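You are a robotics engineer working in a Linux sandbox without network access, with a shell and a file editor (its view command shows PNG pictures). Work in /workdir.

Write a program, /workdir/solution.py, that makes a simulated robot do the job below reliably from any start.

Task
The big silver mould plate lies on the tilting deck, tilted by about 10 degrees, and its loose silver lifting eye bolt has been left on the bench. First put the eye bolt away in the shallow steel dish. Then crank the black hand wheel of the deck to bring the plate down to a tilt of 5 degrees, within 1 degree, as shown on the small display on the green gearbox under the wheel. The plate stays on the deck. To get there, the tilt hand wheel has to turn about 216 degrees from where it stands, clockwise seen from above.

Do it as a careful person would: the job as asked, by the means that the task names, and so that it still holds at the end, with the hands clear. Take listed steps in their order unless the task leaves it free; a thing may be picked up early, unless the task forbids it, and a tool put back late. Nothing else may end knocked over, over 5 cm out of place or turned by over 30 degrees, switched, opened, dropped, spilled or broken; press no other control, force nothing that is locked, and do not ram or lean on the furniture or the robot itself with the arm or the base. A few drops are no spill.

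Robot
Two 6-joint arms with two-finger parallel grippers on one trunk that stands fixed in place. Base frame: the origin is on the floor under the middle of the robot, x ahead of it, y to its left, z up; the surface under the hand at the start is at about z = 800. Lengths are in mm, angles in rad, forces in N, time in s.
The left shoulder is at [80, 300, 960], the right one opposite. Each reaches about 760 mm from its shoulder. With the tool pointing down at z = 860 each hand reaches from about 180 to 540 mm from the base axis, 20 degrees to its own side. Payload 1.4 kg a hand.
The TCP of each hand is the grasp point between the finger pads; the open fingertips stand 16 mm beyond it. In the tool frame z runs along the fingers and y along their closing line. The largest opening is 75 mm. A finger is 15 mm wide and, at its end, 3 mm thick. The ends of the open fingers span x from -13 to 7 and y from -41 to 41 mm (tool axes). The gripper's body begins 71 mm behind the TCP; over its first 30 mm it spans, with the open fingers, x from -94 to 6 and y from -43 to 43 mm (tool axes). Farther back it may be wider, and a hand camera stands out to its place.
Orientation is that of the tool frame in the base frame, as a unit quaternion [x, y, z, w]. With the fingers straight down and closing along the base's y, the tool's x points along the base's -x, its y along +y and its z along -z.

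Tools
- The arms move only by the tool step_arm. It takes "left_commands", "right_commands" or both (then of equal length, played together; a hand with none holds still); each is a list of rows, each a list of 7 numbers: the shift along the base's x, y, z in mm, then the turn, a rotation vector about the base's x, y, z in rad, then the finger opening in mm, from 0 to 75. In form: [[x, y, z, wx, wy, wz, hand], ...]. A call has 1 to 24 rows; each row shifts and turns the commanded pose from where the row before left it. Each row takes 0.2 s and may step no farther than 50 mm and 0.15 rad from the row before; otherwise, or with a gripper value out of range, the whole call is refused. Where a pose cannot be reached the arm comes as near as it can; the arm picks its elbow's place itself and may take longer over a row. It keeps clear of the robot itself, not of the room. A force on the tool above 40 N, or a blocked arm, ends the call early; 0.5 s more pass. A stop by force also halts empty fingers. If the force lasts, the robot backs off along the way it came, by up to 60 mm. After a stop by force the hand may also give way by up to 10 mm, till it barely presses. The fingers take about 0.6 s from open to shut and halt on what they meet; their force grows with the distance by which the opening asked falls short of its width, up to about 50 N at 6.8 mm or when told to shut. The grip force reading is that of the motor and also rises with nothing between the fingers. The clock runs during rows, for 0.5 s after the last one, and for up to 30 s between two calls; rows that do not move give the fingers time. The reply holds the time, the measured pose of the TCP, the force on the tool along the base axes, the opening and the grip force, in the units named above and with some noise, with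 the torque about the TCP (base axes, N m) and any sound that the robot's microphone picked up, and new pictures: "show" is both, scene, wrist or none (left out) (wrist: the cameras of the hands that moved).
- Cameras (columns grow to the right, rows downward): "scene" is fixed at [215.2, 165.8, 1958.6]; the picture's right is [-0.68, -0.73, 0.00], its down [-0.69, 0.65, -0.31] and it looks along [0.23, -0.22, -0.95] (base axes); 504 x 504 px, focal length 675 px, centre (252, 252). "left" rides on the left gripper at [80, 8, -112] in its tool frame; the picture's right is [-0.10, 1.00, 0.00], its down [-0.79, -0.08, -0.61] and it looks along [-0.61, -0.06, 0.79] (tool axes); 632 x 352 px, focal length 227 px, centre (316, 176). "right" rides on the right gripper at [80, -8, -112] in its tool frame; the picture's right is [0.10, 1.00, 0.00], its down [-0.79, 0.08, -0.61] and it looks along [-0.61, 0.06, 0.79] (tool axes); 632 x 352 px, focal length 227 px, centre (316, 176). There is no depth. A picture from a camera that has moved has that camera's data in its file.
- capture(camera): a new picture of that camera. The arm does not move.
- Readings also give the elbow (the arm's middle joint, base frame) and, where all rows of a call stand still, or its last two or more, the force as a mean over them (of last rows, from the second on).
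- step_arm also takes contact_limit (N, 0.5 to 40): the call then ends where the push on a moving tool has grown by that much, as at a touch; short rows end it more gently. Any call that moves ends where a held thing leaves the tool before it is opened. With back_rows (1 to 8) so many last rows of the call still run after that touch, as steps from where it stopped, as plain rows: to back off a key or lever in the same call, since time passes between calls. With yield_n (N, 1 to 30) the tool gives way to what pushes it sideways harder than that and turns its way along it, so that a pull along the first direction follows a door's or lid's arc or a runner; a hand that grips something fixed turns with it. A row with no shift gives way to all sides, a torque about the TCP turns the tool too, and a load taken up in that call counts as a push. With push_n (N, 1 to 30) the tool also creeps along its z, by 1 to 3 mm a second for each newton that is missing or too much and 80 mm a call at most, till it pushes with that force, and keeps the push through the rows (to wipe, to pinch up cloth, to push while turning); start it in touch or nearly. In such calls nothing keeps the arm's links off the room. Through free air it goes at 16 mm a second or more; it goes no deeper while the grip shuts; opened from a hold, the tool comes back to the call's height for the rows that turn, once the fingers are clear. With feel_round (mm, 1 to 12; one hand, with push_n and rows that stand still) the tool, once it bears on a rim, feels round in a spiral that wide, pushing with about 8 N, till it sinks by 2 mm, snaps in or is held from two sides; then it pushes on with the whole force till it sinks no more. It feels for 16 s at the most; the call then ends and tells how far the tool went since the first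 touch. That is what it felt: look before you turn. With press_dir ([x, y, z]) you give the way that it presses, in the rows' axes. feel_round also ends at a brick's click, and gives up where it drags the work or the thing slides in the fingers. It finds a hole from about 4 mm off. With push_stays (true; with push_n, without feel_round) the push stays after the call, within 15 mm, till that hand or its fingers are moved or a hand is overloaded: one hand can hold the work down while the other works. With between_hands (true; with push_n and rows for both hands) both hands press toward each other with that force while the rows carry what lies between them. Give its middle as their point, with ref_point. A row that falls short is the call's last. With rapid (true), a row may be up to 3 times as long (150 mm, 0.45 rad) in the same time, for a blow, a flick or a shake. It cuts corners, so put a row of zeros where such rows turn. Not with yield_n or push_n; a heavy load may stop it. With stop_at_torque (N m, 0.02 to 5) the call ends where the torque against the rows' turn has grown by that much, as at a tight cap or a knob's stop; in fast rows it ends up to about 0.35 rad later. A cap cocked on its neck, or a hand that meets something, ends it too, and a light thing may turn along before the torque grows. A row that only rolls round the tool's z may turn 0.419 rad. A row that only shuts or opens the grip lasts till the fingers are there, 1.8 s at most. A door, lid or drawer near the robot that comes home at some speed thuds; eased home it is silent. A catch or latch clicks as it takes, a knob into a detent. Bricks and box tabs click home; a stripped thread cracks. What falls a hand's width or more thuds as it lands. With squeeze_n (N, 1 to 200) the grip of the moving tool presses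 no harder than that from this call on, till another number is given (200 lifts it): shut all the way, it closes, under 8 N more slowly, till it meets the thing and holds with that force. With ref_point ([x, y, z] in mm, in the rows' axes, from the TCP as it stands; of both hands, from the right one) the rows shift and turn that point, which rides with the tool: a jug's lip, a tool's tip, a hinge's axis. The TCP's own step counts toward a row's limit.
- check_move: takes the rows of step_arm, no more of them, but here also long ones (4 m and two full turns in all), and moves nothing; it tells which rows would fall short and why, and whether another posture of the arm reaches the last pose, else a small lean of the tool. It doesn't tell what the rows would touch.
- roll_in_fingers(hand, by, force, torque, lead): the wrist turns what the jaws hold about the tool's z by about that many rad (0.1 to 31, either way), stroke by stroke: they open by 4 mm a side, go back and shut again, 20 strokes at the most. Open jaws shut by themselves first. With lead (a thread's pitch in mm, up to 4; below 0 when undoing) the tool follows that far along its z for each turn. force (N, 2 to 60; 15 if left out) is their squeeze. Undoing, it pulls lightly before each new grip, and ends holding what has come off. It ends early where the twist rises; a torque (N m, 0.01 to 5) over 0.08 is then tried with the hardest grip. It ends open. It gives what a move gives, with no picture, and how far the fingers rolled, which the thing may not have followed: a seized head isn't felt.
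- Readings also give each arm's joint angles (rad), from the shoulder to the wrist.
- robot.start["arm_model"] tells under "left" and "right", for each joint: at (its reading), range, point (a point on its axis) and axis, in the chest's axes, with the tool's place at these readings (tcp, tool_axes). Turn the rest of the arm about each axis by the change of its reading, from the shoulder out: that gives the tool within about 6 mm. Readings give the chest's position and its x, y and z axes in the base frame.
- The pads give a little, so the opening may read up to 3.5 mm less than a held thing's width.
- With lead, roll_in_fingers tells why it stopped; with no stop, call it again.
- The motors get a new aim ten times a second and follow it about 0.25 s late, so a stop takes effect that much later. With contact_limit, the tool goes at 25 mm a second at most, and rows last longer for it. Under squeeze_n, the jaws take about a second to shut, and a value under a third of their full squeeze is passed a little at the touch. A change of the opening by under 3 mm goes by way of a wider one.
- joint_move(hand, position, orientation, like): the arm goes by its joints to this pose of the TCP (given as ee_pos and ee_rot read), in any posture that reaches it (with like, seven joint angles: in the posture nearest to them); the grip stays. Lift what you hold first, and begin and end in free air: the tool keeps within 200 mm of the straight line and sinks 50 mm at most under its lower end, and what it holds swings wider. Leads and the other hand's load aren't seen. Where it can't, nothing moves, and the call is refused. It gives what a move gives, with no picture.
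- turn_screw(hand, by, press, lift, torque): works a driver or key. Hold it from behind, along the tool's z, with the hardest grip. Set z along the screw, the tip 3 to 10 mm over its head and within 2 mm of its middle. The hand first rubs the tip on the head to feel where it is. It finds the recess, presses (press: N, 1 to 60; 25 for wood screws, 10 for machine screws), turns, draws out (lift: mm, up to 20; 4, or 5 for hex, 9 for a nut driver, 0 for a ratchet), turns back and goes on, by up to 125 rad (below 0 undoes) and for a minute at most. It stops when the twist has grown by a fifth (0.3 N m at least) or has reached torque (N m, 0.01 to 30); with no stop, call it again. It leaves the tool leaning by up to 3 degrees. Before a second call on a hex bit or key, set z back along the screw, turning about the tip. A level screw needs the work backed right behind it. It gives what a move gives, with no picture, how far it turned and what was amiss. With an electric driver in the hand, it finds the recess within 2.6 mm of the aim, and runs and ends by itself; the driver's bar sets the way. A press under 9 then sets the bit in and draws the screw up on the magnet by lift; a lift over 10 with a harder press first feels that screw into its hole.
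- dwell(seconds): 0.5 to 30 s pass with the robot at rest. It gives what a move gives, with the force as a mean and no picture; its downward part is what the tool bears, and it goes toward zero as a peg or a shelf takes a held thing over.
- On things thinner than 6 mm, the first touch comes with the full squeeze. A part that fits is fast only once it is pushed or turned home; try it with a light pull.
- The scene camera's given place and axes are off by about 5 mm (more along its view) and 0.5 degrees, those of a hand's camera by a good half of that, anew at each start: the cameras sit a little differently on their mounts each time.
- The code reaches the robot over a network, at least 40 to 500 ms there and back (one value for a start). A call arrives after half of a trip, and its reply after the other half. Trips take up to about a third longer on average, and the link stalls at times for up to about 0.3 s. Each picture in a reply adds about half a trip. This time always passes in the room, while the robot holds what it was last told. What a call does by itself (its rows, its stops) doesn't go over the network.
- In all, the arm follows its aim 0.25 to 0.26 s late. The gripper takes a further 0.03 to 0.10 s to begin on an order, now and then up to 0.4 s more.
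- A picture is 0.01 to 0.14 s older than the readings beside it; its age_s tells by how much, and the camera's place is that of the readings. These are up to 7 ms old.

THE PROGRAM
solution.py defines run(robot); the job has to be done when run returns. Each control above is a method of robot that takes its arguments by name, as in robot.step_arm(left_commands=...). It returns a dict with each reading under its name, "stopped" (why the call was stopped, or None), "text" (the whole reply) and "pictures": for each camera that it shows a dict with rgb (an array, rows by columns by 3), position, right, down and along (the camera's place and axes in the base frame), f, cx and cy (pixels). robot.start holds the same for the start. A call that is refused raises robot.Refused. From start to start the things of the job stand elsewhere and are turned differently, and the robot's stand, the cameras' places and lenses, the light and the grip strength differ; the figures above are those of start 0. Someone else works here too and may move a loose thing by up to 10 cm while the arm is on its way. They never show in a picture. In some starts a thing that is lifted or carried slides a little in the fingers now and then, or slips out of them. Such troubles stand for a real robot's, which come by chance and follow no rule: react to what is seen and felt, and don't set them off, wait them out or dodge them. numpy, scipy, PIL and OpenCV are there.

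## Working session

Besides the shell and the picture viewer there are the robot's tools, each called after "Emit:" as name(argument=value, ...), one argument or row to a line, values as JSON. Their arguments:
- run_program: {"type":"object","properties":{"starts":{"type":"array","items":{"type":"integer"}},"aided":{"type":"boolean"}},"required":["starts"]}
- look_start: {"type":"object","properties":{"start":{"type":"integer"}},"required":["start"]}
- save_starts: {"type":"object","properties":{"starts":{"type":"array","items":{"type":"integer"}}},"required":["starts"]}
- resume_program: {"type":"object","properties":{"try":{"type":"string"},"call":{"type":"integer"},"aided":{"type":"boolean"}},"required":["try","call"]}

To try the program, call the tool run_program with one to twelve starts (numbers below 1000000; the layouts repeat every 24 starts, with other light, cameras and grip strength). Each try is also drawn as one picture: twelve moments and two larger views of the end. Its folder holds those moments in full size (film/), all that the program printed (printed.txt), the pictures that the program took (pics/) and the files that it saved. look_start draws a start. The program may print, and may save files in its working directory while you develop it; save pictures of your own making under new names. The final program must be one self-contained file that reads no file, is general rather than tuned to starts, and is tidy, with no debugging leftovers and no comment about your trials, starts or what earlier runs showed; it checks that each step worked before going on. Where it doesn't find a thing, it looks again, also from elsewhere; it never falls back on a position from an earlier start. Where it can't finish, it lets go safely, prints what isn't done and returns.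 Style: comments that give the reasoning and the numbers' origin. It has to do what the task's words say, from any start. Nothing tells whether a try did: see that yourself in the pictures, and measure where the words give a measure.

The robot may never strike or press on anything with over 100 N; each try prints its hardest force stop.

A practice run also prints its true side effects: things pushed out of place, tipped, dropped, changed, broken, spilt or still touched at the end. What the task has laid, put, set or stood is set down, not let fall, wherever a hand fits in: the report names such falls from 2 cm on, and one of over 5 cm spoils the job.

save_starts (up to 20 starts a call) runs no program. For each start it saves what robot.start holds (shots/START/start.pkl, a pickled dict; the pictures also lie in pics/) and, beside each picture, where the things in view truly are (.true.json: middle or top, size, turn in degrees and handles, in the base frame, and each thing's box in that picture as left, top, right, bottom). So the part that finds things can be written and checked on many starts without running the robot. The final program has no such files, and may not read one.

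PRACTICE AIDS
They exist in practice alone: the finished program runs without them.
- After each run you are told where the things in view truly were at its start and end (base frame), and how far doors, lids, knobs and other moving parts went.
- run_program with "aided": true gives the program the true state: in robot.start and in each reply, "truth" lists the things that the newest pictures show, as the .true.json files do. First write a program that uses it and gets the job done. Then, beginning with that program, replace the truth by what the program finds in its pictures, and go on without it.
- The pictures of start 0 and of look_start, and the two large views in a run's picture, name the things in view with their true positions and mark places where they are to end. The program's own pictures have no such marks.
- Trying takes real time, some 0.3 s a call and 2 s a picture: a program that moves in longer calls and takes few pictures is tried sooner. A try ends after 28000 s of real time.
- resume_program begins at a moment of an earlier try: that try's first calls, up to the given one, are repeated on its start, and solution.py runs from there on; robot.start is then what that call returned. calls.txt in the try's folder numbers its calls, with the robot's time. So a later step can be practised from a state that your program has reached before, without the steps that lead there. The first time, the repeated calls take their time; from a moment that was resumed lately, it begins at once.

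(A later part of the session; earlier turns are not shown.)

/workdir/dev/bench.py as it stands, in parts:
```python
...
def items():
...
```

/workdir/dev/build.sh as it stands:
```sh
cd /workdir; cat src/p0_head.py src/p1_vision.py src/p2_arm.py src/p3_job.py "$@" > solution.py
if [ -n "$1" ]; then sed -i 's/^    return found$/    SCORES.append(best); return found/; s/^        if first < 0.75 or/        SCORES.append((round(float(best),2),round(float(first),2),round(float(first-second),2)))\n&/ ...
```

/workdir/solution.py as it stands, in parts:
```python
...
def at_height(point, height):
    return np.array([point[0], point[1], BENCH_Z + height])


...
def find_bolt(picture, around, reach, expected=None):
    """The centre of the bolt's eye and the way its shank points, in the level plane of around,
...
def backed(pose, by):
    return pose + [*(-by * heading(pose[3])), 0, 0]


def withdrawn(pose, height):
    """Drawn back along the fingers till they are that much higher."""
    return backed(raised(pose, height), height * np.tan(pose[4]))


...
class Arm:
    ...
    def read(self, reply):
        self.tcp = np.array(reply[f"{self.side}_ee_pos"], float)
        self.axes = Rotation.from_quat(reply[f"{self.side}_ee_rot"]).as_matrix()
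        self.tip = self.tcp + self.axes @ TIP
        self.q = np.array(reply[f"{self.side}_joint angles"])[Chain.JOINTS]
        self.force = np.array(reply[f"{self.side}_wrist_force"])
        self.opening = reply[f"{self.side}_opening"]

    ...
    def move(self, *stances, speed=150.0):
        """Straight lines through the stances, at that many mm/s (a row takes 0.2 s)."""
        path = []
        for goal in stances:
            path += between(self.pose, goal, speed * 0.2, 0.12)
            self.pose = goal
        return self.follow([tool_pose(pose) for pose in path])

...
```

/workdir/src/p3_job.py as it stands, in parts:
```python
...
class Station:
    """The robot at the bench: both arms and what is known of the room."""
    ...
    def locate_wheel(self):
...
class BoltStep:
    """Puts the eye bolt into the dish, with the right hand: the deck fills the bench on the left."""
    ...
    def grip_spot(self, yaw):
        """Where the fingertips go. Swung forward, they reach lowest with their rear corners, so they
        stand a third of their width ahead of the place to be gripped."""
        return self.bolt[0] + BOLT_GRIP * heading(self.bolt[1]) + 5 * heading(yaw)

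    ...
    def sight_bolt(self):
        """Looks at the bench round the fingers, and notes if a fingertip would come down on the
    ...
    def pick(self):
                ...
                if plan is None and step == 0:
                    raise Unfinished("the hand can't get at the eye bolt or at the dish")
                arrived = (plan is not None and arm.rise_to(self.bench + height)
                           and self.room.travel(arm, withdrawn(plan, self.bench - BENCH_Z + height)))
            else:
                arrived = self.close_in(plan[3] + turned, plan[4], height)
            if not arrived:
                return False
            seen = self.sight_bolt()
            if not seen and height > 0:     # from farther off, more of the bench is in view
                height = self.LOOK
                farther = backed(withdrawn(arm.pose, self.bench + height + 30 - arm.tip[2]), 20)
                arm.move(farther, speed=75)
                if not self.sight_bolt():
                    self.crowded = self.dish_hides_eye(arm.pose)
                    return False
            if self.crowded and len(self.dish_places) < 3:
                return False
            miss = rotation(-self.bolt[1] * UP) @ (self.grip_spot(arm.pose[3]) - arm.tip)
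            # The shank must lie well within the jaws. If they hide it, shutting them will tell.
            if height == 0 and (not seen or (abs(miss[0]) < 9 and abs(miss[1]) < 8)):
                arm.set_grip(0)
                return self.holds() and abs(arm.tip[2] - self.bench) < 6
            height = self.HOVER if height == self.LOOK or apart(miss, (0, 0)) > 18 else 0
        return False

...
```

View /workdir/view/displays2.png

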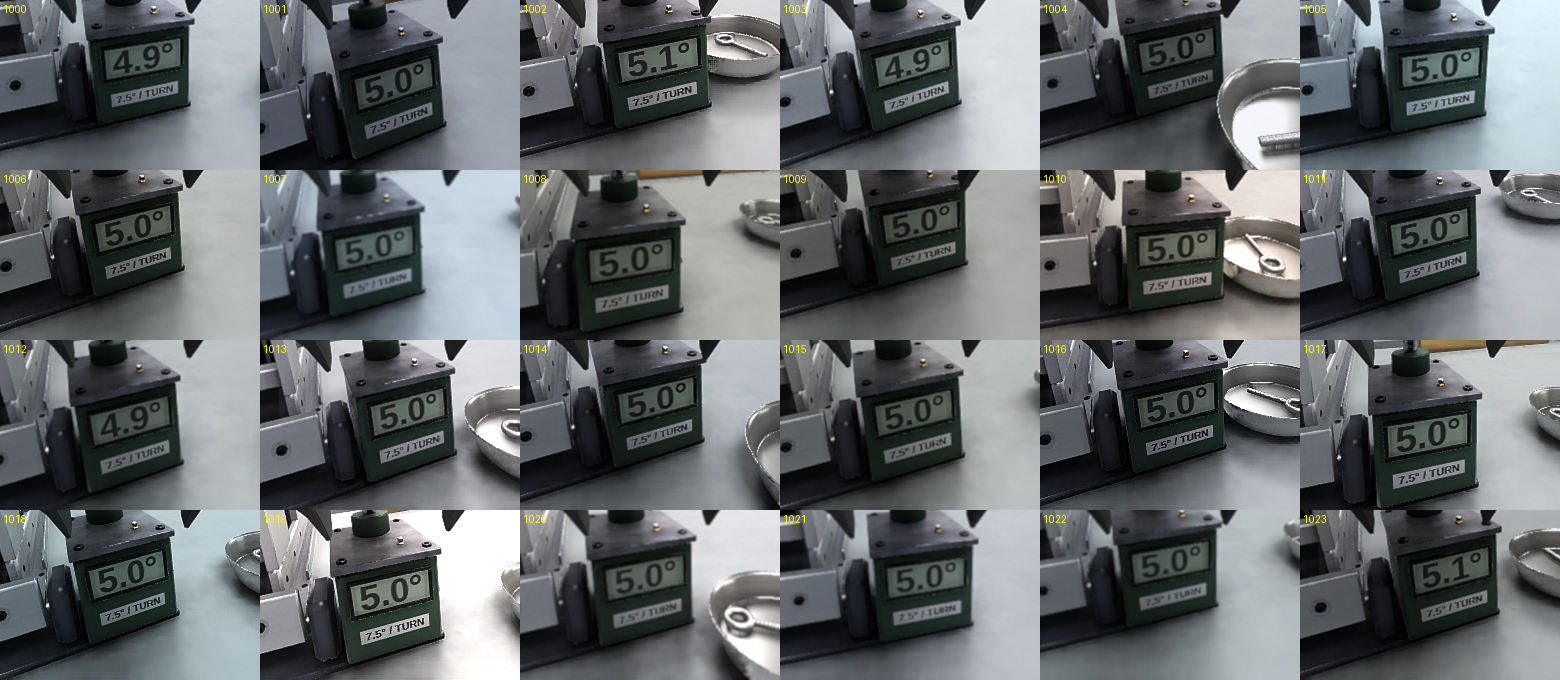

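View /workdir/view/ends2.png

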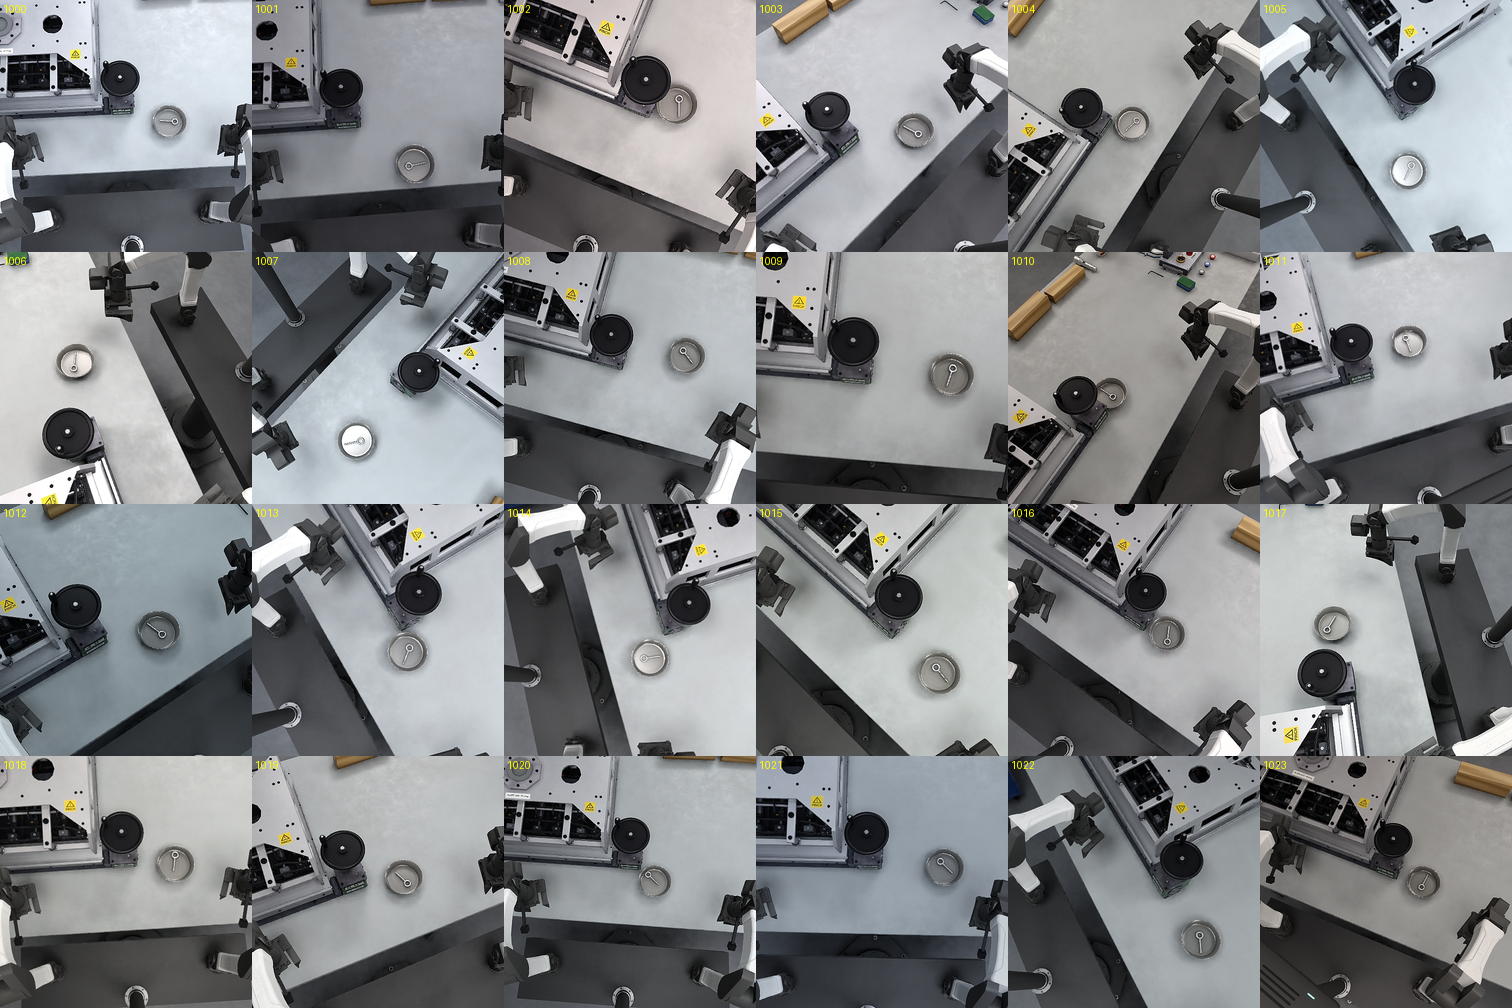

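```bash
cd /workdir && python3 - <<'E'
import glob,json,numpy as np,importlib.util
from PIL import Image,ImageDraw
sp=importlib.util.spec_from_file_location('s','solution.py'); S=importlib.util.module_from_spec(sp); sp.loader.exec_module(S)
np.set_printoptions(precision=1,suppress=True)
def load(p):
    j=json.load(open(p[:-4]+'.json')); d={k:(np.array(v) if isinstance(v,list) else v) for k,v in j.items()}
    d['rgb']=np.array(Image.open(p).convert('RGB')); return d
ps=sorted(glob.glob('runs/042_start1020/pics/*.png'))[4:34]
exp=None
for p in ps:
    d=load(p)
    if 'scene' in p: r=S.find_bolt(d,S.at_height((480,-130),5),400,exp)
    elif 'right' in p: r=S.find_bolt(d,np.r_[exp[0][:2],811],160,exp)
    else: continue
    print(p[-13:],d['position'],r); exp=r or exp
R=[p for p in ps if 'right' in p]
sel=[R[3],R[4],R[5],R[-3]]
ims=[np.array(Image.open(p).convert('RGB')) for p in sel]; print(sel)
Image.fromarray(np.vstack([np.hstack(ims[:2]),np.hstack(ims[2:])])).save('view/s1020.png')
E
```

```text
004_scene.png [ 221.4  -11.9 1890.9] (array([ 306., -111.,  805.]), np.float64(3.3161255787892263))
007_right.png [ 129.  -152.5  958.5] (array([ 304., -118.,  811.]), np.float64(3.2812189937493397))
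011_right.png [ 150.2 -148.7  918.3] None
013_right.png [ 105.4 -158.4  982.1] None
016_scene.png [ 221.4  -11.9 1890.9] (array([ 317., -156.,  805.]), np.float64(4.153883619746504))
019_right.png [ 228.6 -314.3  960.2] (array([ 314., -168.,  811.]), np.float64(4.084070449666731))
025_right.png [ 229.7 -300.4  920.1] None
028_right.png [ 204.4 -337.4  987.1] (array([ 313., -170.,  811.]), np.float64(4.084070449666731))
031_right.png [ 227.5 -302.8  919. ] None
034_right.png [ 198.7 -338.   981.8] (array([ 312., -170.,  811.]), np.float64(4.084070449666731))
037_right.png [ 226.5 -303.3  918.5] None
040_right.png [ 197.5 -339.3  982.5] (array([ 312., -171.,  811.]), np.float64(4.084070449666731))
043_right.png [ 226.3 -304.1  919.1] None
046_right.png [ 197.2 -340.9  982.1] (array([ 311., -170.,  811.]), np.float64(4.084070449666731))
049_right.png [ 225.7 -303.   919.3] None
052_right.png [ 198.6 -338.7  981.5] (array([ 312., -170.,  811.]), np.float64(4.084070449666731))
055_right.png [ 226.2 -303.   919.1] None
058_right.png [ 196.  -338.7  982.4] (array([ 312., -170.,  811.]), np.float64(4.084070449666731))
061_right.png [ 226.2 -303.6  917.5] None
064_right.png [ 196.7 -339.3  983.6] (array([ 311., -170.,  811.]), np.float64(4.084070449666731))
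067_right.png [ 226.7 -303.7  919.5] None
070_right.png [ 197.1 -339.2  981.8] (array([ 311., -170.,  811.]), np.float64(4.118977034706618))
073_right.png [ 226.9 -303.1  919.3] None
076_right.png [ 197.8 -339.4  981.7] (array([ 312., -171.,  811.]), np.float64(4.084070449666731))
079_right.png [ 225.6 -303.9  919. ] None
090_right.png [ 222.6 -299.3  890.1] None
101_right.png [ 376.6 -218.3  945.9] None
122_scene.png [ 221.4  -11.9 1890.9] (array([488., -81., 805.]), np.float64(4.014257279586958))
123_scene.png [ 221.4  -11.9 1890.9] (array([488., -81., 805.]), np.float64(4.014257279586958))
['runs/042_start1020/pics/019_right.png', 'runs/042_start1020/pics/025_right.png', 'runs/042_start1020/pics/028_right.png', 'runs/042_start1020/pics/079_right.png']
```

View /workdir/view/s1020.png

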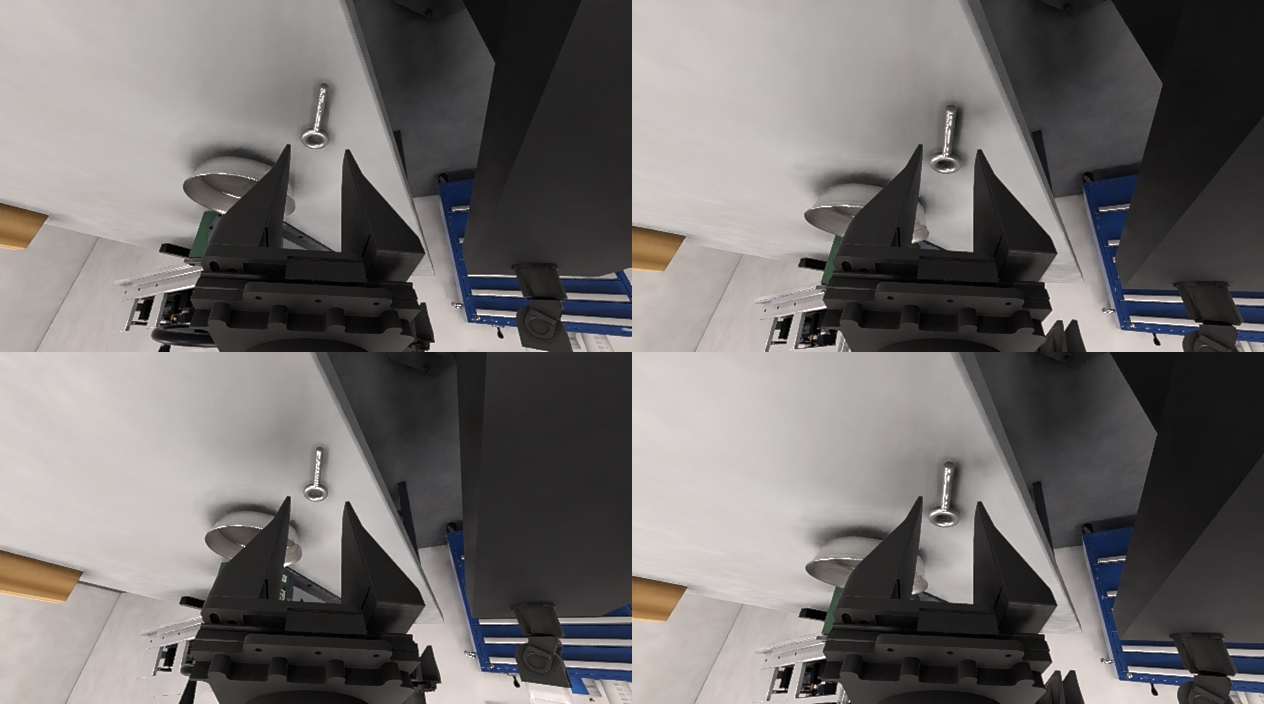

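```bash
cd /workdir && python3 - <<'E'
p='src/p3_job.py'; s=open(p).read()
def rep(a,b):
    global s
    assert s.count(a)==1,(s.count(a),a); s=s.replace(a,b)
rep("""            seen = self.sight_bolt()
            if not seen and height > 0:     # from farther off, more of the bench is in view
                height = self.LOOK
                farther = backed(withdrawn(arm.pose, self.bench + height + 30 - arm.tip[2]), 20)
                arm.move(farther, speed=75)
""","""            here, seen = arm.tip, self.sight_bolt()
            if not seen and height > 0:     # from farther off, the view is wider and steeper
                farther = backed(withdrawn(arm.pose, self.bench + self.LOOK + 30 - here[2]), 20)
                arm.move(farther, speed=75)
""")
rep("(self.grip_spot(arm.pose[3]) - arm.tip)","(self.grip_spot(arm.pose[3]) - here)")
open(p,'w').write(s)
E
cat > dev/y2.py <<'E'
# bolt step with the finder blind at hover height and on the bench
_sb=BoltStep.sight_bolt
BoltStep.sight_bolt=lambda s: False if s.arm.tip[2]<s.bench+40 else _sb(s)
def run(robot):
    st=Station(robot); b=BoltStep(st); st.locate_wheel()
    try: b.run(); print('done')
    except Unfinished as e: print('UNFINISHED',e)
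E
sed -n '/    def pick/,/    def close_in/p' src/p3_job.py; sh dev/build.sh dev/y2.py dev/wrap.py && python3 -c "import ast;ast.parse(open('solution.py').read())"
```

```text
    def pick(self):
        """Closes in and looks by turns, since bolt or dish may be moved meanwhile, till the fingertips
        stand on the bench astride the shank; then shuts them. True if the bolt is held."""
        arm = self.arm
        arm.grip = self.OPENING
        plan, planned_along, height = None, 0.0, self.LOOK
        for step in range(14):
            turned = wrap(self.bolt[1] - planned_along)
            if plan is None or apart(self.grip_spot(plan[3]), plan) > 30 or abs(turned) > 0.3:
                plan, planned_along, height = self.plan_grasp(), self.bolt[1], self.LOOK
                if plan is None and step == 0:
                    raise Unfinished("the hand can't get at the eye bolt or at the dish")
                arrived = (plan is not None and arm.rise_to(self.bench + height)
                           and self.room.travel(arm, withdrawn(plan, self.bench - BENCH_Z + height)))
            else:
                arrived = self.close_in(plan[3] + turned, plan[4], height)
            if not arrived:
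                return False
            here, seen = arm.tip, self.sight_bolt()
            if not seen and height > 0:     # from farther off, the view is wider and steeper
                farther = backed(withdrawn(arm.pose, self.bench + self.LOOK + 30 - here[2]), 20)
                arm.move(farther, speed=75)
                if not self.sight_bolt():
                    self.crowded = self.dish_hides_eye(arm.pose)
                    return False
            if self.crowded and len(self.dish_places) < 3:
                return False
            miss = rotation(-self.bolt[1] * UP) @ (self.grip_spot(arm.pose[3]) - here)
            # The shank must lie well within the jaws. If they hide it, shutting them will tell.
            if height == 0 and (not seen or (abs(miss[0]) < 9 and abs(miss[1]) < 8)):
                arm.set_grip(0)
                return self.holds() and abs(arm.tip[2] - self.bench) < 6
            height = self.HOVER if height == self.LOOK or apart(miss, (0, 0)) > 18 else 0
        return False

    def close_in(self, yaw, pitch, height):
```

Emit:
run_program(
  starts=[1020,24,26,27,29,38,40,42],
  aided=true,
)

```text
start 1020: the program ran to its end; ended at 53 s after 45 calls; force stops 0; side effects: none; picture: runs/043_start1020/film.png
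truly, at the start (base frame, mm): eye bolt middle [286.0, -110.0, 804.0], turned -169.0 degrees; steel parts dish middle [455.0, -107.0, 821.0], turned 103.0 degrees; tilt hand wheel middle [596.0, 5.0, 1021.0], turned to 455.7 degrees (shut 0.0, open 2160.0)
truly, at the end (base frame, mm): eye bolt middle [470.0, -102.0, 818.0], turned -153.0 degrees; steel parts dish middle [455.0, -107.0, 821.0], turned 103.0 degrees; tilt hand wheel middle [596.0, 5.0, 1021.0], turned to 455.7 degrees (shut 0.0, open 2160.0)
truly, parts that move: tilt hand wheel turns from 0 (shut) to 2160 (open) degrees: 455.7 at the start, 455.7 to 455.7 on the way, 455.7 at the end
done

start 24: the program ran to its end; ended at 74 s after 69 calls; force stops 0; side effects: none; picture: runs/043_start24/film.png
truly, at the start (base frame, mm): eye bolt middle [334.0, -109.0, 804.0], turned -83.0 degrees; steel parts dish middle [587.0, -233.0, 821.0], turned -14.0 degrees; tilt hand wheel middle [546.0, 55.0, 1021.0], turned to 455.7 degrees (shut 0.0, open 2160.0); tilting deck middle [769.0, 530.0, 889.0], turned to 9.5 degrees (shut 0.0, open 45.0)
truly, at the end (base frame, mm): eye bolt middle [577.0, -234.0, 818.0], turned -39.0 degrees; steel parts dish middle [587.0, -233.0, 821.0], turned -14.0 degrees; tilt hand wheel middle [546.0, 55.0, 1021.0], turned to 455.7 degrees (shut 0.0, open 2160.0)
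truly, parts that move: tilt hand wheel turns from 0 (shut) to 2160 (open) degrees: 455.7 at the start, 455.7 to 455.7 on the way, 455.7 at the end; tilting deck turns from 0 (shut) to 45 (open) degrees: 9.5 at the start, 9.5 to 9.5 on the way, 9.5 at the end
done

start 26: the program ran to its end; ended at 62 s after 62 calls; force stops 0; side effects: none; picture: runs/043_start26/film.png
truly, at the start (base frame, mm): eye bolt middle [326.0, -104.0, 804.0], turned 1.0 degrees; steel parts dish middle [556.0, -65.0, 821.0], turned 79.0 degrees; tilt hand wheel middle [596.0, 55.0, 1021.0], turned to 455.7 degrees (shut 0.0, open 2160.0)
truly, at the end (base frame, mm): eye bolt middle [559.0, -70.0, 818.0], turned 19.0 degrees; steel parts dish middle [556.0, -65.0, 821.0], turned 79.0 degrees; tilt hand wheel middle [596.0, 55.0, 1021.0], turned to 455.7 degrees (shut 0.0, open 2160.0)
truly, parts that move: tilt hand wheel turns from 0 (shut) to 2160 (open) degrees: 455.7 at the start, 455.7 to 455.7 on the way, 455.7 at the end
done

start 27: the program ran to its end; ended at 121 s after 103 calls; force stops 0; side effects: none; picture: runs/043_start27/film.png
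truly, at the start (base frame, mm): eye bolt middle [273.0, 19.0, 804.0], turned 146.0 degrees; steel parts dish middle [573.0, -127.0, 821.0], turned 78.0 degrees; tilt hand wheel middle [546.0, 105.0, 1021.0], turned to 455.7 degrees (shut 0.0, open 2160.0)
truly, at the end (base frame, mm): eye bolt middle [572.0, -121.0, 818.0], turned -179.0 degrees; steel parts dish middle [573.0, -127.0, 821.0], turned 78.0 degrees; tilt hand wheel middle [546.0, 105.0, 1021.0], turned to 455.7 degrees (shut 0.0, open 2160.0)
truly, parts that move: tilt hand wheel turns from 0 (shut) to 2160 (open) degrees: 455.7 at the start, 455.7 to 455.7 on the way, 455.7 at the end
done

start 29: the program ran to its end; ended at 76 s after 51 calls; force stops 0; side effects: none; picture: runs/043_start29/film.png
truly, at the start (base frame, mm): eye bolt middle [266.0, 21.0, 804.0], turned -127.0 degrees; steel parts dish middle [438.0, -22.0, 821.0], turned -13.0 degrees; tilt hand wheel middle [546.0, 105.0, 1021.0], turned to 455.7 degrees (shut 0.0, open 2160.0)
truly, at the end (base frame, mm): eye bolt middle [424.0, -32.0, 818.0], turned -143.0 degrees; steel parts dish middle [438.0, -22.0, 821.0], turned -13.0 degrees; tilt hand wheel middle [546.0, 105.0, 1021.0], turned to 455.7 degrees (shut 0.0, open 2160.0)
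truly, parts that move: tilt hand wheel turns from 0 (shut) to 2160 (open) degrees: 455.7 at the start, 455.7 to 455.7 on the way, 455.7 at the end
done

start 38: the program ran to its end; ended at 61 s after 50 calls; force stops 0; side effects: none; picture: runs/043_start38/film.png
truly, at the start (base frame, mm): eye bolt middle [280.0, 60.0, 804.0], turned -81.0 degrees; steel parts dish middle [549.0, -151.0, 821.0], turned 120.0 degrees; tilt hand wheel middle [596.0, 105.0, 1021.0], turned to 455.7 degrees (shut 0.0, open 2160.0)
truly, at the end (base frame, mm): eye bolt middle [541.0, -159.0, 818.0], turned -117.0 degrees; steel parts dish middle [549.0, -151.0, 821.0], turned 120.0 degrees; tilt hand wheel middle [596.0, 105.0, 1021.0], turned to 455.7 degrees (shut 0.0, open 2160.0)
truly, parts that move: tilt hand wheel turns from 0 (shut) to 2160 (open) degrees: 455.7 at the start, 455.7 to 455.7 on the way, 455.7 at the end
done

start 40: the program ran to its end; ended at 95 s after 80 calls; force stops 0; side effects: none; picture: runs/043_start40/film.png
truly, at the start (base frame, mm): eye bolt middle [301.0, -89.0, 804.0], turned 113.0 degrees; steel parts dish middle [460.0, -197.0, 821.0], turned -25.0 degrees; tilt hand wheel middle [596.0, 5.0, 1021.0], turned to 455.7 degrees (shut 0.0, open 2160.0)
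truly, at the end (base frame, mm): eye bolt middle [480.0, -130.0, 818.0], turned 0.0 degrees; steel parts dish middle [482.0, -131.0, 821.0], turned -25.0 degrees; tilt hand wheel middle [596.0, 5.0, 1021.0], turned to 455.7 degrees (shut 0.0, open 2160.0)
truly, parts that move: tilt hand wheel turns from 0 (shut) to 2160 (open) degrees: 455.7 at the start, 455.7 to 455.7 on the way, 455.7 at the end
The right arm stopped in row 5 (right hand): the held thing left the tool; the commanded pose is now the measured one.
done

start 42: the program ran to its end; ended at 62 s after 60 calls; force stops 0; side effects: none; picture: runs/043_start42/film.png
truly, at the start (base frame, mm): eye bolt middle [382.0, -160.0, 804.0], turned 142.0 degrees; steel parts dish middle [547.0, -115.0, 821.0], turned -170.0 degrees; tilt hand wheel middle [546.0, 5.0, 1021.0], turned to 455.7 degrees (shut 0.0, open 2160.0); tilting deck middle [769.0, 480.0, 889.0], turned to 9.5 degrees (shut 0.0, open 45.0); mould plate middle [775.0, 484.0, 993.0], turned -90.0 degrees
truly, at the end (base frame, mm): eye bolt middle [549.0, -124.0, 818.0], turned -160.0 degrees; steel parts dish middle [547.0, -114.0, 821.0], turned -170.0 degrees; tilt hand wheel middle [546.0, 5.0, 1021.0], turned to 455.7 degrees (shut 0.0, open 2160.0)
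truly, parts that move: tilt hand wheel turns from 0 (shut) to 2160 (open) degrees: 455.7 at the start, 455.7 to 455.7 on the way, 455.7 at the end; tilting deck turns from 0 (shut) to 45 (open) degrees: 9.5 at the start, 9.5 to 9.5 on the way, 9.5 at the end
done
```

```bash
cd /workdir && cat dev/build.sh && sh dev/build.sh && wc -l solution.py && python3 -c "import ast;ast.parse(open('solution.py').read())" && diff dev/final_v1.py solution.py
```

```text
cd /workdir; cat src/p0_head.py src/p1_vision.py src/p2_arm.py src/p3_job.py "$@" > solution.py
if [ -n "$1" ]; then sed -i 's/^    return found$/    SCORES.append(best); return found/; s/^        if first < 0.75 or/        SCORES.append((round(float(best),2),round(float(first),2),round(float(first-second),2)))\n&/' solution.py; fi
1141 solution.py
845,848c845,847
<             seen = self.sight_bolt()
<             if not seen and height > 0:     # from farther off, more of the bench is in view
<                 height = self.LOOK
<                 farther = backed(withdrawn(arm.pose, self.bench + height + 30 - arm.tip[2]), 20)
---
>             here, seen = arm.tip, self.sight_bolt()
>             if not seen and height > 0:     # from farther off, the view is wider and steeper
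>                 farther = backed(withdrawn(arm.pose, self.bench + self.LOOK + 30 - here[2]), 20)
855c854
<             miss = rotation(-self.bolt[1] * UP) @ (self.grip_spot(arm.pose[3]) - arm.tip)
---
>             miss = rotation(-self.bolt[1] * UP) @ (self.grip_spot(arm.pose[3]) - here)
```

```bash
cd /workdir && ls && ls dev && sed -n 1,330p solution.py
```

```text
dev
pics
runs
shots
solution.py
src
start0
view
b1.py
b2.py
b3.py
base.py
bench.py
bias.py
build.sh
c1.py
c2.py
d1.py
d2.py
d3.py
e1.py
e2.py
e3.py
e4.py
e5.py
e6.py
e7.py
e8.py
e8w.py
e9.py
e9w.py
edge.py
final_v1.py
g1.py
h1.py
k1.py
k2.py
k3.py
k4.py
k5.py
kin.py
lcd.pkl
model22.py
mont.py
moves.py
overview.py
sum.py
t1.py
t2.py
t3.py
t4.py
t5.py
t6.py
t7.py
t8.py
vis0.py
wrap.py
x1.py
x2.py
x3.py
x4.py
x5.py
y1.py
y2.py
"""Put the eye bolt into the steel dish, then crank the tilting deck to 5 degrees.

Lengths are in mm, angles in rad unless named as degrees, forces in N; all in the base frame.
The scene camera finds things to about 2 cm. The arms' readings are off by some degrees, so every
grasp is finished with the hand's own camera, which is right relative to the fingers, and heights
are found by touch.
"""
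import itertools

import cv2
import numpy as np
from scipy.spatial.transform import Rotation

GOAL_TILT = 5.0             # degrees, from the task
TASK_TURN = np.radians(-216)    # from the task; clockwise from above is negative
WHEEL_PER_TILT = 2 * np.pi / 7.5    # the gearbox's label gives 7.5 degrees of tilt a turn
BENCH_Z = 800.0             # from the robot's description
UP = np.array([0.0, 0.0, 1.0])

# Measured sizes of the things. Heights are over the bench.
EYE_RADIUS = 11.7           # to the middle of the eye's 8 mm wire
BOLT_LENGTH = 85.0
BOLT_MIDDLE = 26.5          # from the centre of the eye, which is 32 across
BOLT_GRIP = 41.0            # from the eye's centre: mid-shank, where a finger is clear of the eye
DISH_RIM, DISH_HEIGHT = 74.0, 42.0
DISH_FLOOR, DISH_FLOOR_HEIGHT = 62.0, 14.0  # things lie that high in it
WHEEL_RADIUS, WHEEL_HEIGHT = 76.0, 210.0
HUB_HEIGHT = 228.0          # the bright nut in the wheel's middle
CRANK_RADIUS = 60.0
HANDLE_HEIGHT = 287.0       # the bright screw on top of the handle
DISPLAY_OFFSET = np.array([-85.0, 0.0])     # from the wheel's axis; it faces the robot
DISPLAY_HEIGHT = 78.0
BENCH_FRONT = 345.0         # from the wheel's axis to the bench's edge

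# In the tool frame, from the robot's description.
TIP = np.array([-2.0, 0.0, 16.0])           # between the fingertips
CAMERA = np.array([80.0, 0.0, -112.0])


class Unfinished(Exception):
    """A step that can't be done, even after trying again."""


def heading(angle):
    return np.array([np.cos(angle), np.sin(angle), 0.0])


def bearing(vector):
    return np.arctan2(vector[1], vector[0])


def wrap(angle, period=2 * np.pi):
    return (angle + period / 2) % period - period / 2


def at_height(point, height):
    return np.array([point[0], point[1], BENCH_Z + height])


def apart(a, b):
    """Distance seen from above."""
    return np.hypot(a[0] - b[0], a[1] - b[1])


def rotation(vector):
    return cv2.Rodrigues(np.asarray(vector, float))[0]


def rotation_between(old, new):
    return Rotation.from_matrix(new @ old.T).as_rotvec()


# -------------------------------------------------------------------------------------- seeing
# Each finder redraws the picture to scale in the plane where its thing lies, and compares that with
# a pattern of the thing's measured size. A score of 1 is a perfect likeness; the least score that
# counts lies between what clutter reaches and what the thing itself does.

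def shade(picture):
    """Log brightness: in it, contrasts are the same in dim and in bright light."""
    return np.log(picture["rgb"].astype(np.float32).mean(axis=2) + 10)


def sample(picture, image, points):
    """The image's values at a grid of points in the room, and which of them are in view."""
    ray = points - picture["position"]
    scale = picture["f"] / np.maximum(ray @ picture["along"], 1.0)
    u = (picture["cx"] - 0.5 + scale * (ray @ picture["right"])).clip(-9, 2000).astype(np.float32)
    v = (picture["cy"] - 0.5 + scale * (ray @ picture["down"])).clip(-9, 2000).astype(np.float32)
    seen = (u >= 0) & (v >= 0) & (u <= image.shape[1] - 1) & (v <= image.shape[0] - 1)
    return cv2.remap(image, u, v, cv2.INTER_LINEAR, borderMode=cv2.BORDER_REPLICATE), seen


def square(half, step):
    """The two coordinates of a square grid round zero."""
    ticks = np.arange(-int(half / step), int(half / step) + 1) * step
    return np.meshgrid(ticks, ticks)


def level_grid(middle, half, step):
    x, y = square(half, step)
    return np.dstack([x, y, 0 * x]) + middle


def blur(image, sigma):
    return cv2.GaussianBlur(image, (0, 0), sigma)


def bump(x, width):
    return np.exp(-(x / width) ** 2)


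def peak(score):
    return np.unravel_index(np.argmax(score), score.shape)


def correlate(image, kernel):
    return cv2.filter2D(image.astype(np.float32), -1, kernel.astype(np.float32),
                        borderType=cv2.BORDER_CONSTANT)


def match(image, pattern, inside, noise):
    """Normalised correlation with a pattern; contrast under the noise level counts for little."""
    weight = inside / inside.sum()
    pattern = pattern - (weight * pattern).sum()
    pattern = pattern / np.sqrt((weight * pattern ** 2).sum())
    variance = correlate(image ** 2, weight) - correlate(image, weight) ** 2
    return correlate(image, weight * pattern) / np.sqrt(np.maximum(variance, 0) + noise ** 2)


def find_wheel(picture):
    """The wheel's axis and the top of its handle, from above: a black disc with a bright nut in
    its middle, and a bright screw one crank radius from that. None if they aren't seen."""
    image = shade(picture)
    points = level_grid(at_height((550, 0), HUB_HEIGHT), 400, 2.0)      # all that is within reach
    view, seen = sample(picture, image, points - (HUB_HEIGHT - WHEEL_HEIGHT) * UP)
    radius = np.hypot(*square(90, 2.0))
    light = np.clip(view - np.percentile(view[seen], 75), -1.0, -0.3)
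    disc = match(light, radius > WHEEL_RADIUS, (radius > 16) & (radius < 88), 0.05)
    nut = match(sample(picture, image, points)[0], radius < 7, radius < 40, 0.05)
    score = np.minimum(cv2.dilate(disc, np.ones((7, 7))), nut) * seen
    if score.max() < 0.5:
        return None

    def spots(middle, height, half, size):
        near = level_grid(at_height(middle, height), half, 0.5)
        r = np.hypot(*square(12, 0.5))
        return near, match(sample(picture, image, near)[0], bump(r, size), r < 1.8 * size, 0.1)

    near, score = spots(points[peak(score)], HUB_HEIGHT, 30, 6.5)
    hub = near[peak(score)]
    near, score = spots(hub, HANDLE_HEIGHT, 100, 5.0)
    score *= bump(np.linalg.norm((near - hub)[..., :2], axis=2) - CRANK_RADIUS, 12)
    return (hub, near[peak(score)]) if score.max() > 0.35 else None


def wire(distance, width):
    """Shade across round steel of that width: a highlight between two dark flanks."""
    return bump(distance, 0.27 * width) - 0.7 * bump(abs(distance) - 0.52 * width, 0.23 * width)


def find_bolt(picture, around, reach, expected=None):
    """The centre of the bolt's eye and the way its shank points, in the level plane of around,
    or None. A fainter sight is enough where it agrees with the expected one."""
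    points = level_grid(around, reach + 70, 1.0)
    view, seen = sample(picture, shade(picture), points)
    ridges = np.clip(blur(view, 1.0) - blur(view, 3.0), -0.2, 0.2) * seen
    radius = np.hypot(*square(22, 1.0))
    eyes = match(ridges, wire(radius - EYE_RADIUS, 8), radius < 22, 0.02)
    eyes *= (eyes == cv2.dilate(eyes, np.ones((9, 9)))) & (np.hypot(*square(reach + 70, 1.0)) < reach)

    # From each likely eye, try the shank in all directions: it shows from 20 to 64 mm out.
    along, across = (grid.ravel() for grid in np.meshgrid(np.arange(20, 64, 2), np.arange(-10, 11)))
    profiles = np.array([wire(across, 6), wire(across, 8)]).T       # sharp and soft pictures
    profiles = (profiles - profiles.mean(axis=0)) / profiles.std(axis=0) / len(across)
    yaws = np.radians(np.arange(0.0, 360.0, 2))

    def strips(row, column, farther):
        spots = column + 1j * row + np.outer(np.exp(1j * yaws), along + farther + 1j * across)
        return cv2.remap(ridges, np.float32(spots.real), np.float32(spots.imag), cv2.INTER_LINEAR)

    best, found = 0.52, None
    for index in np.argsort(-eyes, axis=None)[:15]:
        place = np.unravel_index(index, eyes.shape)
        # A line that goes on beyond the shank's end is an edge of something else.
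        near, beyond = strips(*place, 0), strips(*place, 56)
        shanks = (near @ profiles - 0.5 * np.maximum(beyond @ profiles, 0)).max(axis=1)
        score = np.sqrt(np.maximum(eyes[place] * shanks / np.hypot(near.std(axis=1), 0.02), 0))
        if expected and apart(points[place], expected[0]) < 50:
            score += 0.14 * (abs(wrap(yaws - expected[1])) < 0.35)
        if score.max() > best:
            best, found = score.max(), (points[place], yaws[score.argmax()])
    return found


def find_dish(picture, around, reach, least=0.35):
    """The middle of the dish: edges that run along two circles, its rim and its foot. None if it
    isn't seen."""
    image, step = shade(picture), 1.5
    x, y = square(95, step)
    close = picture["position"][2] < BENCH_Z + 500      # an error in height then changes its size
    best, found = least, None
    for rise in range(-24, 17, 8) if close else (0,):
        score = 0
        for size, height in ((DISH_RIM, DISH_HEIGHT), (DISH_FLOOR, 3)):
            points = level_grid(around + (rise + height) * UP, reach + 95, step)
            view, seen = sample(picture, image, points)
            gy, gx = np.gradient(blur(view, 0.8) - blur(view, 2.5), step)
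            edges = (gx + 1j * gy) ** 2         # squared: light to dark counts as dark to light
            edges = edges / (abs(edges) + 0.008 ** 2) * seen
            ring = bump(np.hypot(x, y) - size, 3.0)
            ring = ring / ring.sum() * np.exp(2j * np.arctan2(y, x))
            score = score + (correlate(edges.real, ring.real) + correlate(edges.imag, ring.imag)) / 2
        # The hand wheel is as round and as large, but black inside.
        inside = np.hypot(x, y) < DISH_FLOOR
        light = correlate(view > np.percentile(view[seen], 75) - 1.0, inside / inside.sum())
        score = score * (light > 0.3) * (np.hypot(*square(reach + 95, step)) < reach)
        if score.max() > best:
            best, found = score.max(), at_height(points[peak(score)], 0)
    return found


def find_handle(picture, top):
    """The top of the crank handle, seen from the side near where it is expected: a black club
    against the room. Its size in the picture gives its distance."""
    ray = top - picture["position"]
    sideways = heading(bearing(ray) + np.pi / 2)
    across, up = square(85, 0.7)
    points = top - 25 * UP + across[..., None] * sideways + up[..., None] * UP
    view, _ = sample(picture, shade(picture), points)
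    view = np.clip(view - np.percentile(view, 60), -1.5, -0.3)
    near = (abs(across) < 40) & (abs(up) < 35)
    u, v = square(48, 0.7)
    # The readings' error makes it seem up to a fifth larger or smaller, and lean by 7 degrees.
    best, found = 0.6, None
    for size, lean in itertools.product(1.025 ** np.arange(-8, 9), np.radians((-7, -3.5, 0, 3.5, 7))):
        x = (u * np.cos(lean) - v * np.sin(lean)) / size
        below = 25 - (u * np.sin(lean) + v * np.cos(lean)) / size
        outside = np.maximum(abs(x) - np.interp(below, (0, 9, 22, 62), (7, 10.3, 11, 6.3)), -below)
        score = match(view, np.clip(outside, -0.7, 0.7), (outside < 6) & (below < 54), 0.05) * near
        if score.max() > best:
            best = score.max()
            seen = points[peak(score)] + 25 * size * UP
            found = picture["position"] + (seen - picture["position"]) / size
    return found


# The display's digits from 0 to 9, each 10 by 12 cells of 2 mm.
DIGITS = (
    "..+####+.....+##+.....+#####....######.......###...+#######...+#####..+########...+#####....+####+..",
    "..##++##+...####+....+##++##+..+##++##+.....+###...+##+++++...###+##+..########..+##++##+..+##+###+.",
    ".+#+..+#+..+#+##+....##+..+##..##+..+##.....####...##+.......+##..+++.......+#+..##+..+##..##+..+##.",
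    ".##+..+##..+..##+.........+##.......+##....##+##...##+.......##+...........+##...##+..+##..##...+##.",
    ".##+..+##.....##+.........##+......+##....+#+.##...######+...##.+#++.......##+...+##..##+..##...+##.",
    ".##...+##.....##+........###.....+###.....#+..##...#######+..#######+.....+##.....+####+...##+..###.",
    ".##...+##.....##+.......###.......####...##...##...+++..+##..###..###.....##+....+##++##+..+#######.",
    ".##...+##.....##+.....+##+..........+##.+#+..+##+.......+##..##+..+##....+##.....##...+##...+##++##.",
    ".##+..+#+.....##+....+##+......++...+##.#########+......+##..##+..+##....##+....+##...+##.......+##.",
    ".##+..##+.....##+....###......+##+..+##.+++++###+.+##+..###..##+..+##....##.....+##+..+##..+#+..##+.",
    ".+######...########.+########..#######+......+##...#######+..+######+...+##......###++##+..#######..",
    "..+###+....########.+########..+#####+.......+##...+#####+....+####+....+##......+#####+...+#####+..",
)


def read_display(picture, middle):
    """The tilt in degrees that the display near middle shows, or None if it can't be made out."""
    image = picture["rgb"].mean(axis=2).astype(np.float32) / 255
    cells = np.array([["#+.".index(cell) / 2 for cell in row] for row in DIGITS], np.float32)
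    glyphs = np.hsplit(blur(cv2.resize(cells, None, fx=2, fy=2), 0.5), 10)

    # A pale window, 75 by 30 in a black frame, that reads "d.d" and a degree sign.
    x, y = square(42, 1.0)
    window = ((abs(x) < 37.5) & (abs(y) < 15)) * (1 - bump(np.hypot(x + 7, y - 9.5), 3)
                                                  - bump(np.hypot(x - 24.5, y + 7) - 4, 1.3))
    columns = (10, 39)
    for column in columns:
        window[30:54, column:column + 20] *= np.mean(glyphs, axis=0)

    x, y = square(90, 1.0)
    best, face = 0.6, None
    for size, lean in itertools.product(1.04 ** np.arange(-5, 6), np.radians(np.arange(-12, 9, 3))):
        turned = size * rotation([lean, 0, 0])
        points = middle - x[..., None] * turned[:, 1] - y[..., None] * turned[:, 2]
        view = sample(picture, image, points)[0]
        score = match(view, window[23:62], np.ones((39, 85)), 0.01)[42:-42, 42:-42]
        if score.max() > best:
            row, column = peak(score)
            best, face = score.max(), view[row + 27:row + 57, column:column + 85]
    if face is None:
        return None
    tenths = 0
    for column in columns:
        scores = [cv2.matchTemplate(face[:, column - 3:column + 23], glyph, cv2.TM_CCOEFF_NORMED).max()
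                  for glyph in glyphs]
        second, first = np.sort(scores)[-2:]
        if first < 0.75 or first - second < 0.03:
            return None
        tenths = 10 * tenths + int(np.argmax(scores))
    return tenths / 10

# ------------------------------------------------------------------------------------ the arms

def stance(tip, yaw, pitch):
    """A pose with level jaws: where the fingertips are, the way the hand's camera faces, and how
    far the fingers are swung forward from straight down."""
    return np.array([*tip, yaw, pitch], float)


def raised(pose, by):
    return pose + [0, 0, by, 0, 0]


def backed(pose, by):
    return pose + [*(-by * heading(pose[3])), 0, 0]


def withdrawn(pose, height):
    """Drawn back along the fingers till they are that much higher."""
    return backed(raised(pose, height), height * np.tan(pose[4]))


def tool_pose(pose):
    """TCP and tool axes of a stance."""
    axes = rotation(pose[3] * UP) @ rotation([0, -pose[4], 0]) @ np.diag([-1.0, 1.0, -1.0])
    return pose[:3] - axes @ TIP, axes


def between(first, last, shift, turn):
    """Stances after first up to last, in steps of at most that shift and turn."""
    change = last - first
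    n = int(max(np.linalg.norm(change[:3]) / shift, np.linalg.norm(change[3:]) / turn)) + 1
```

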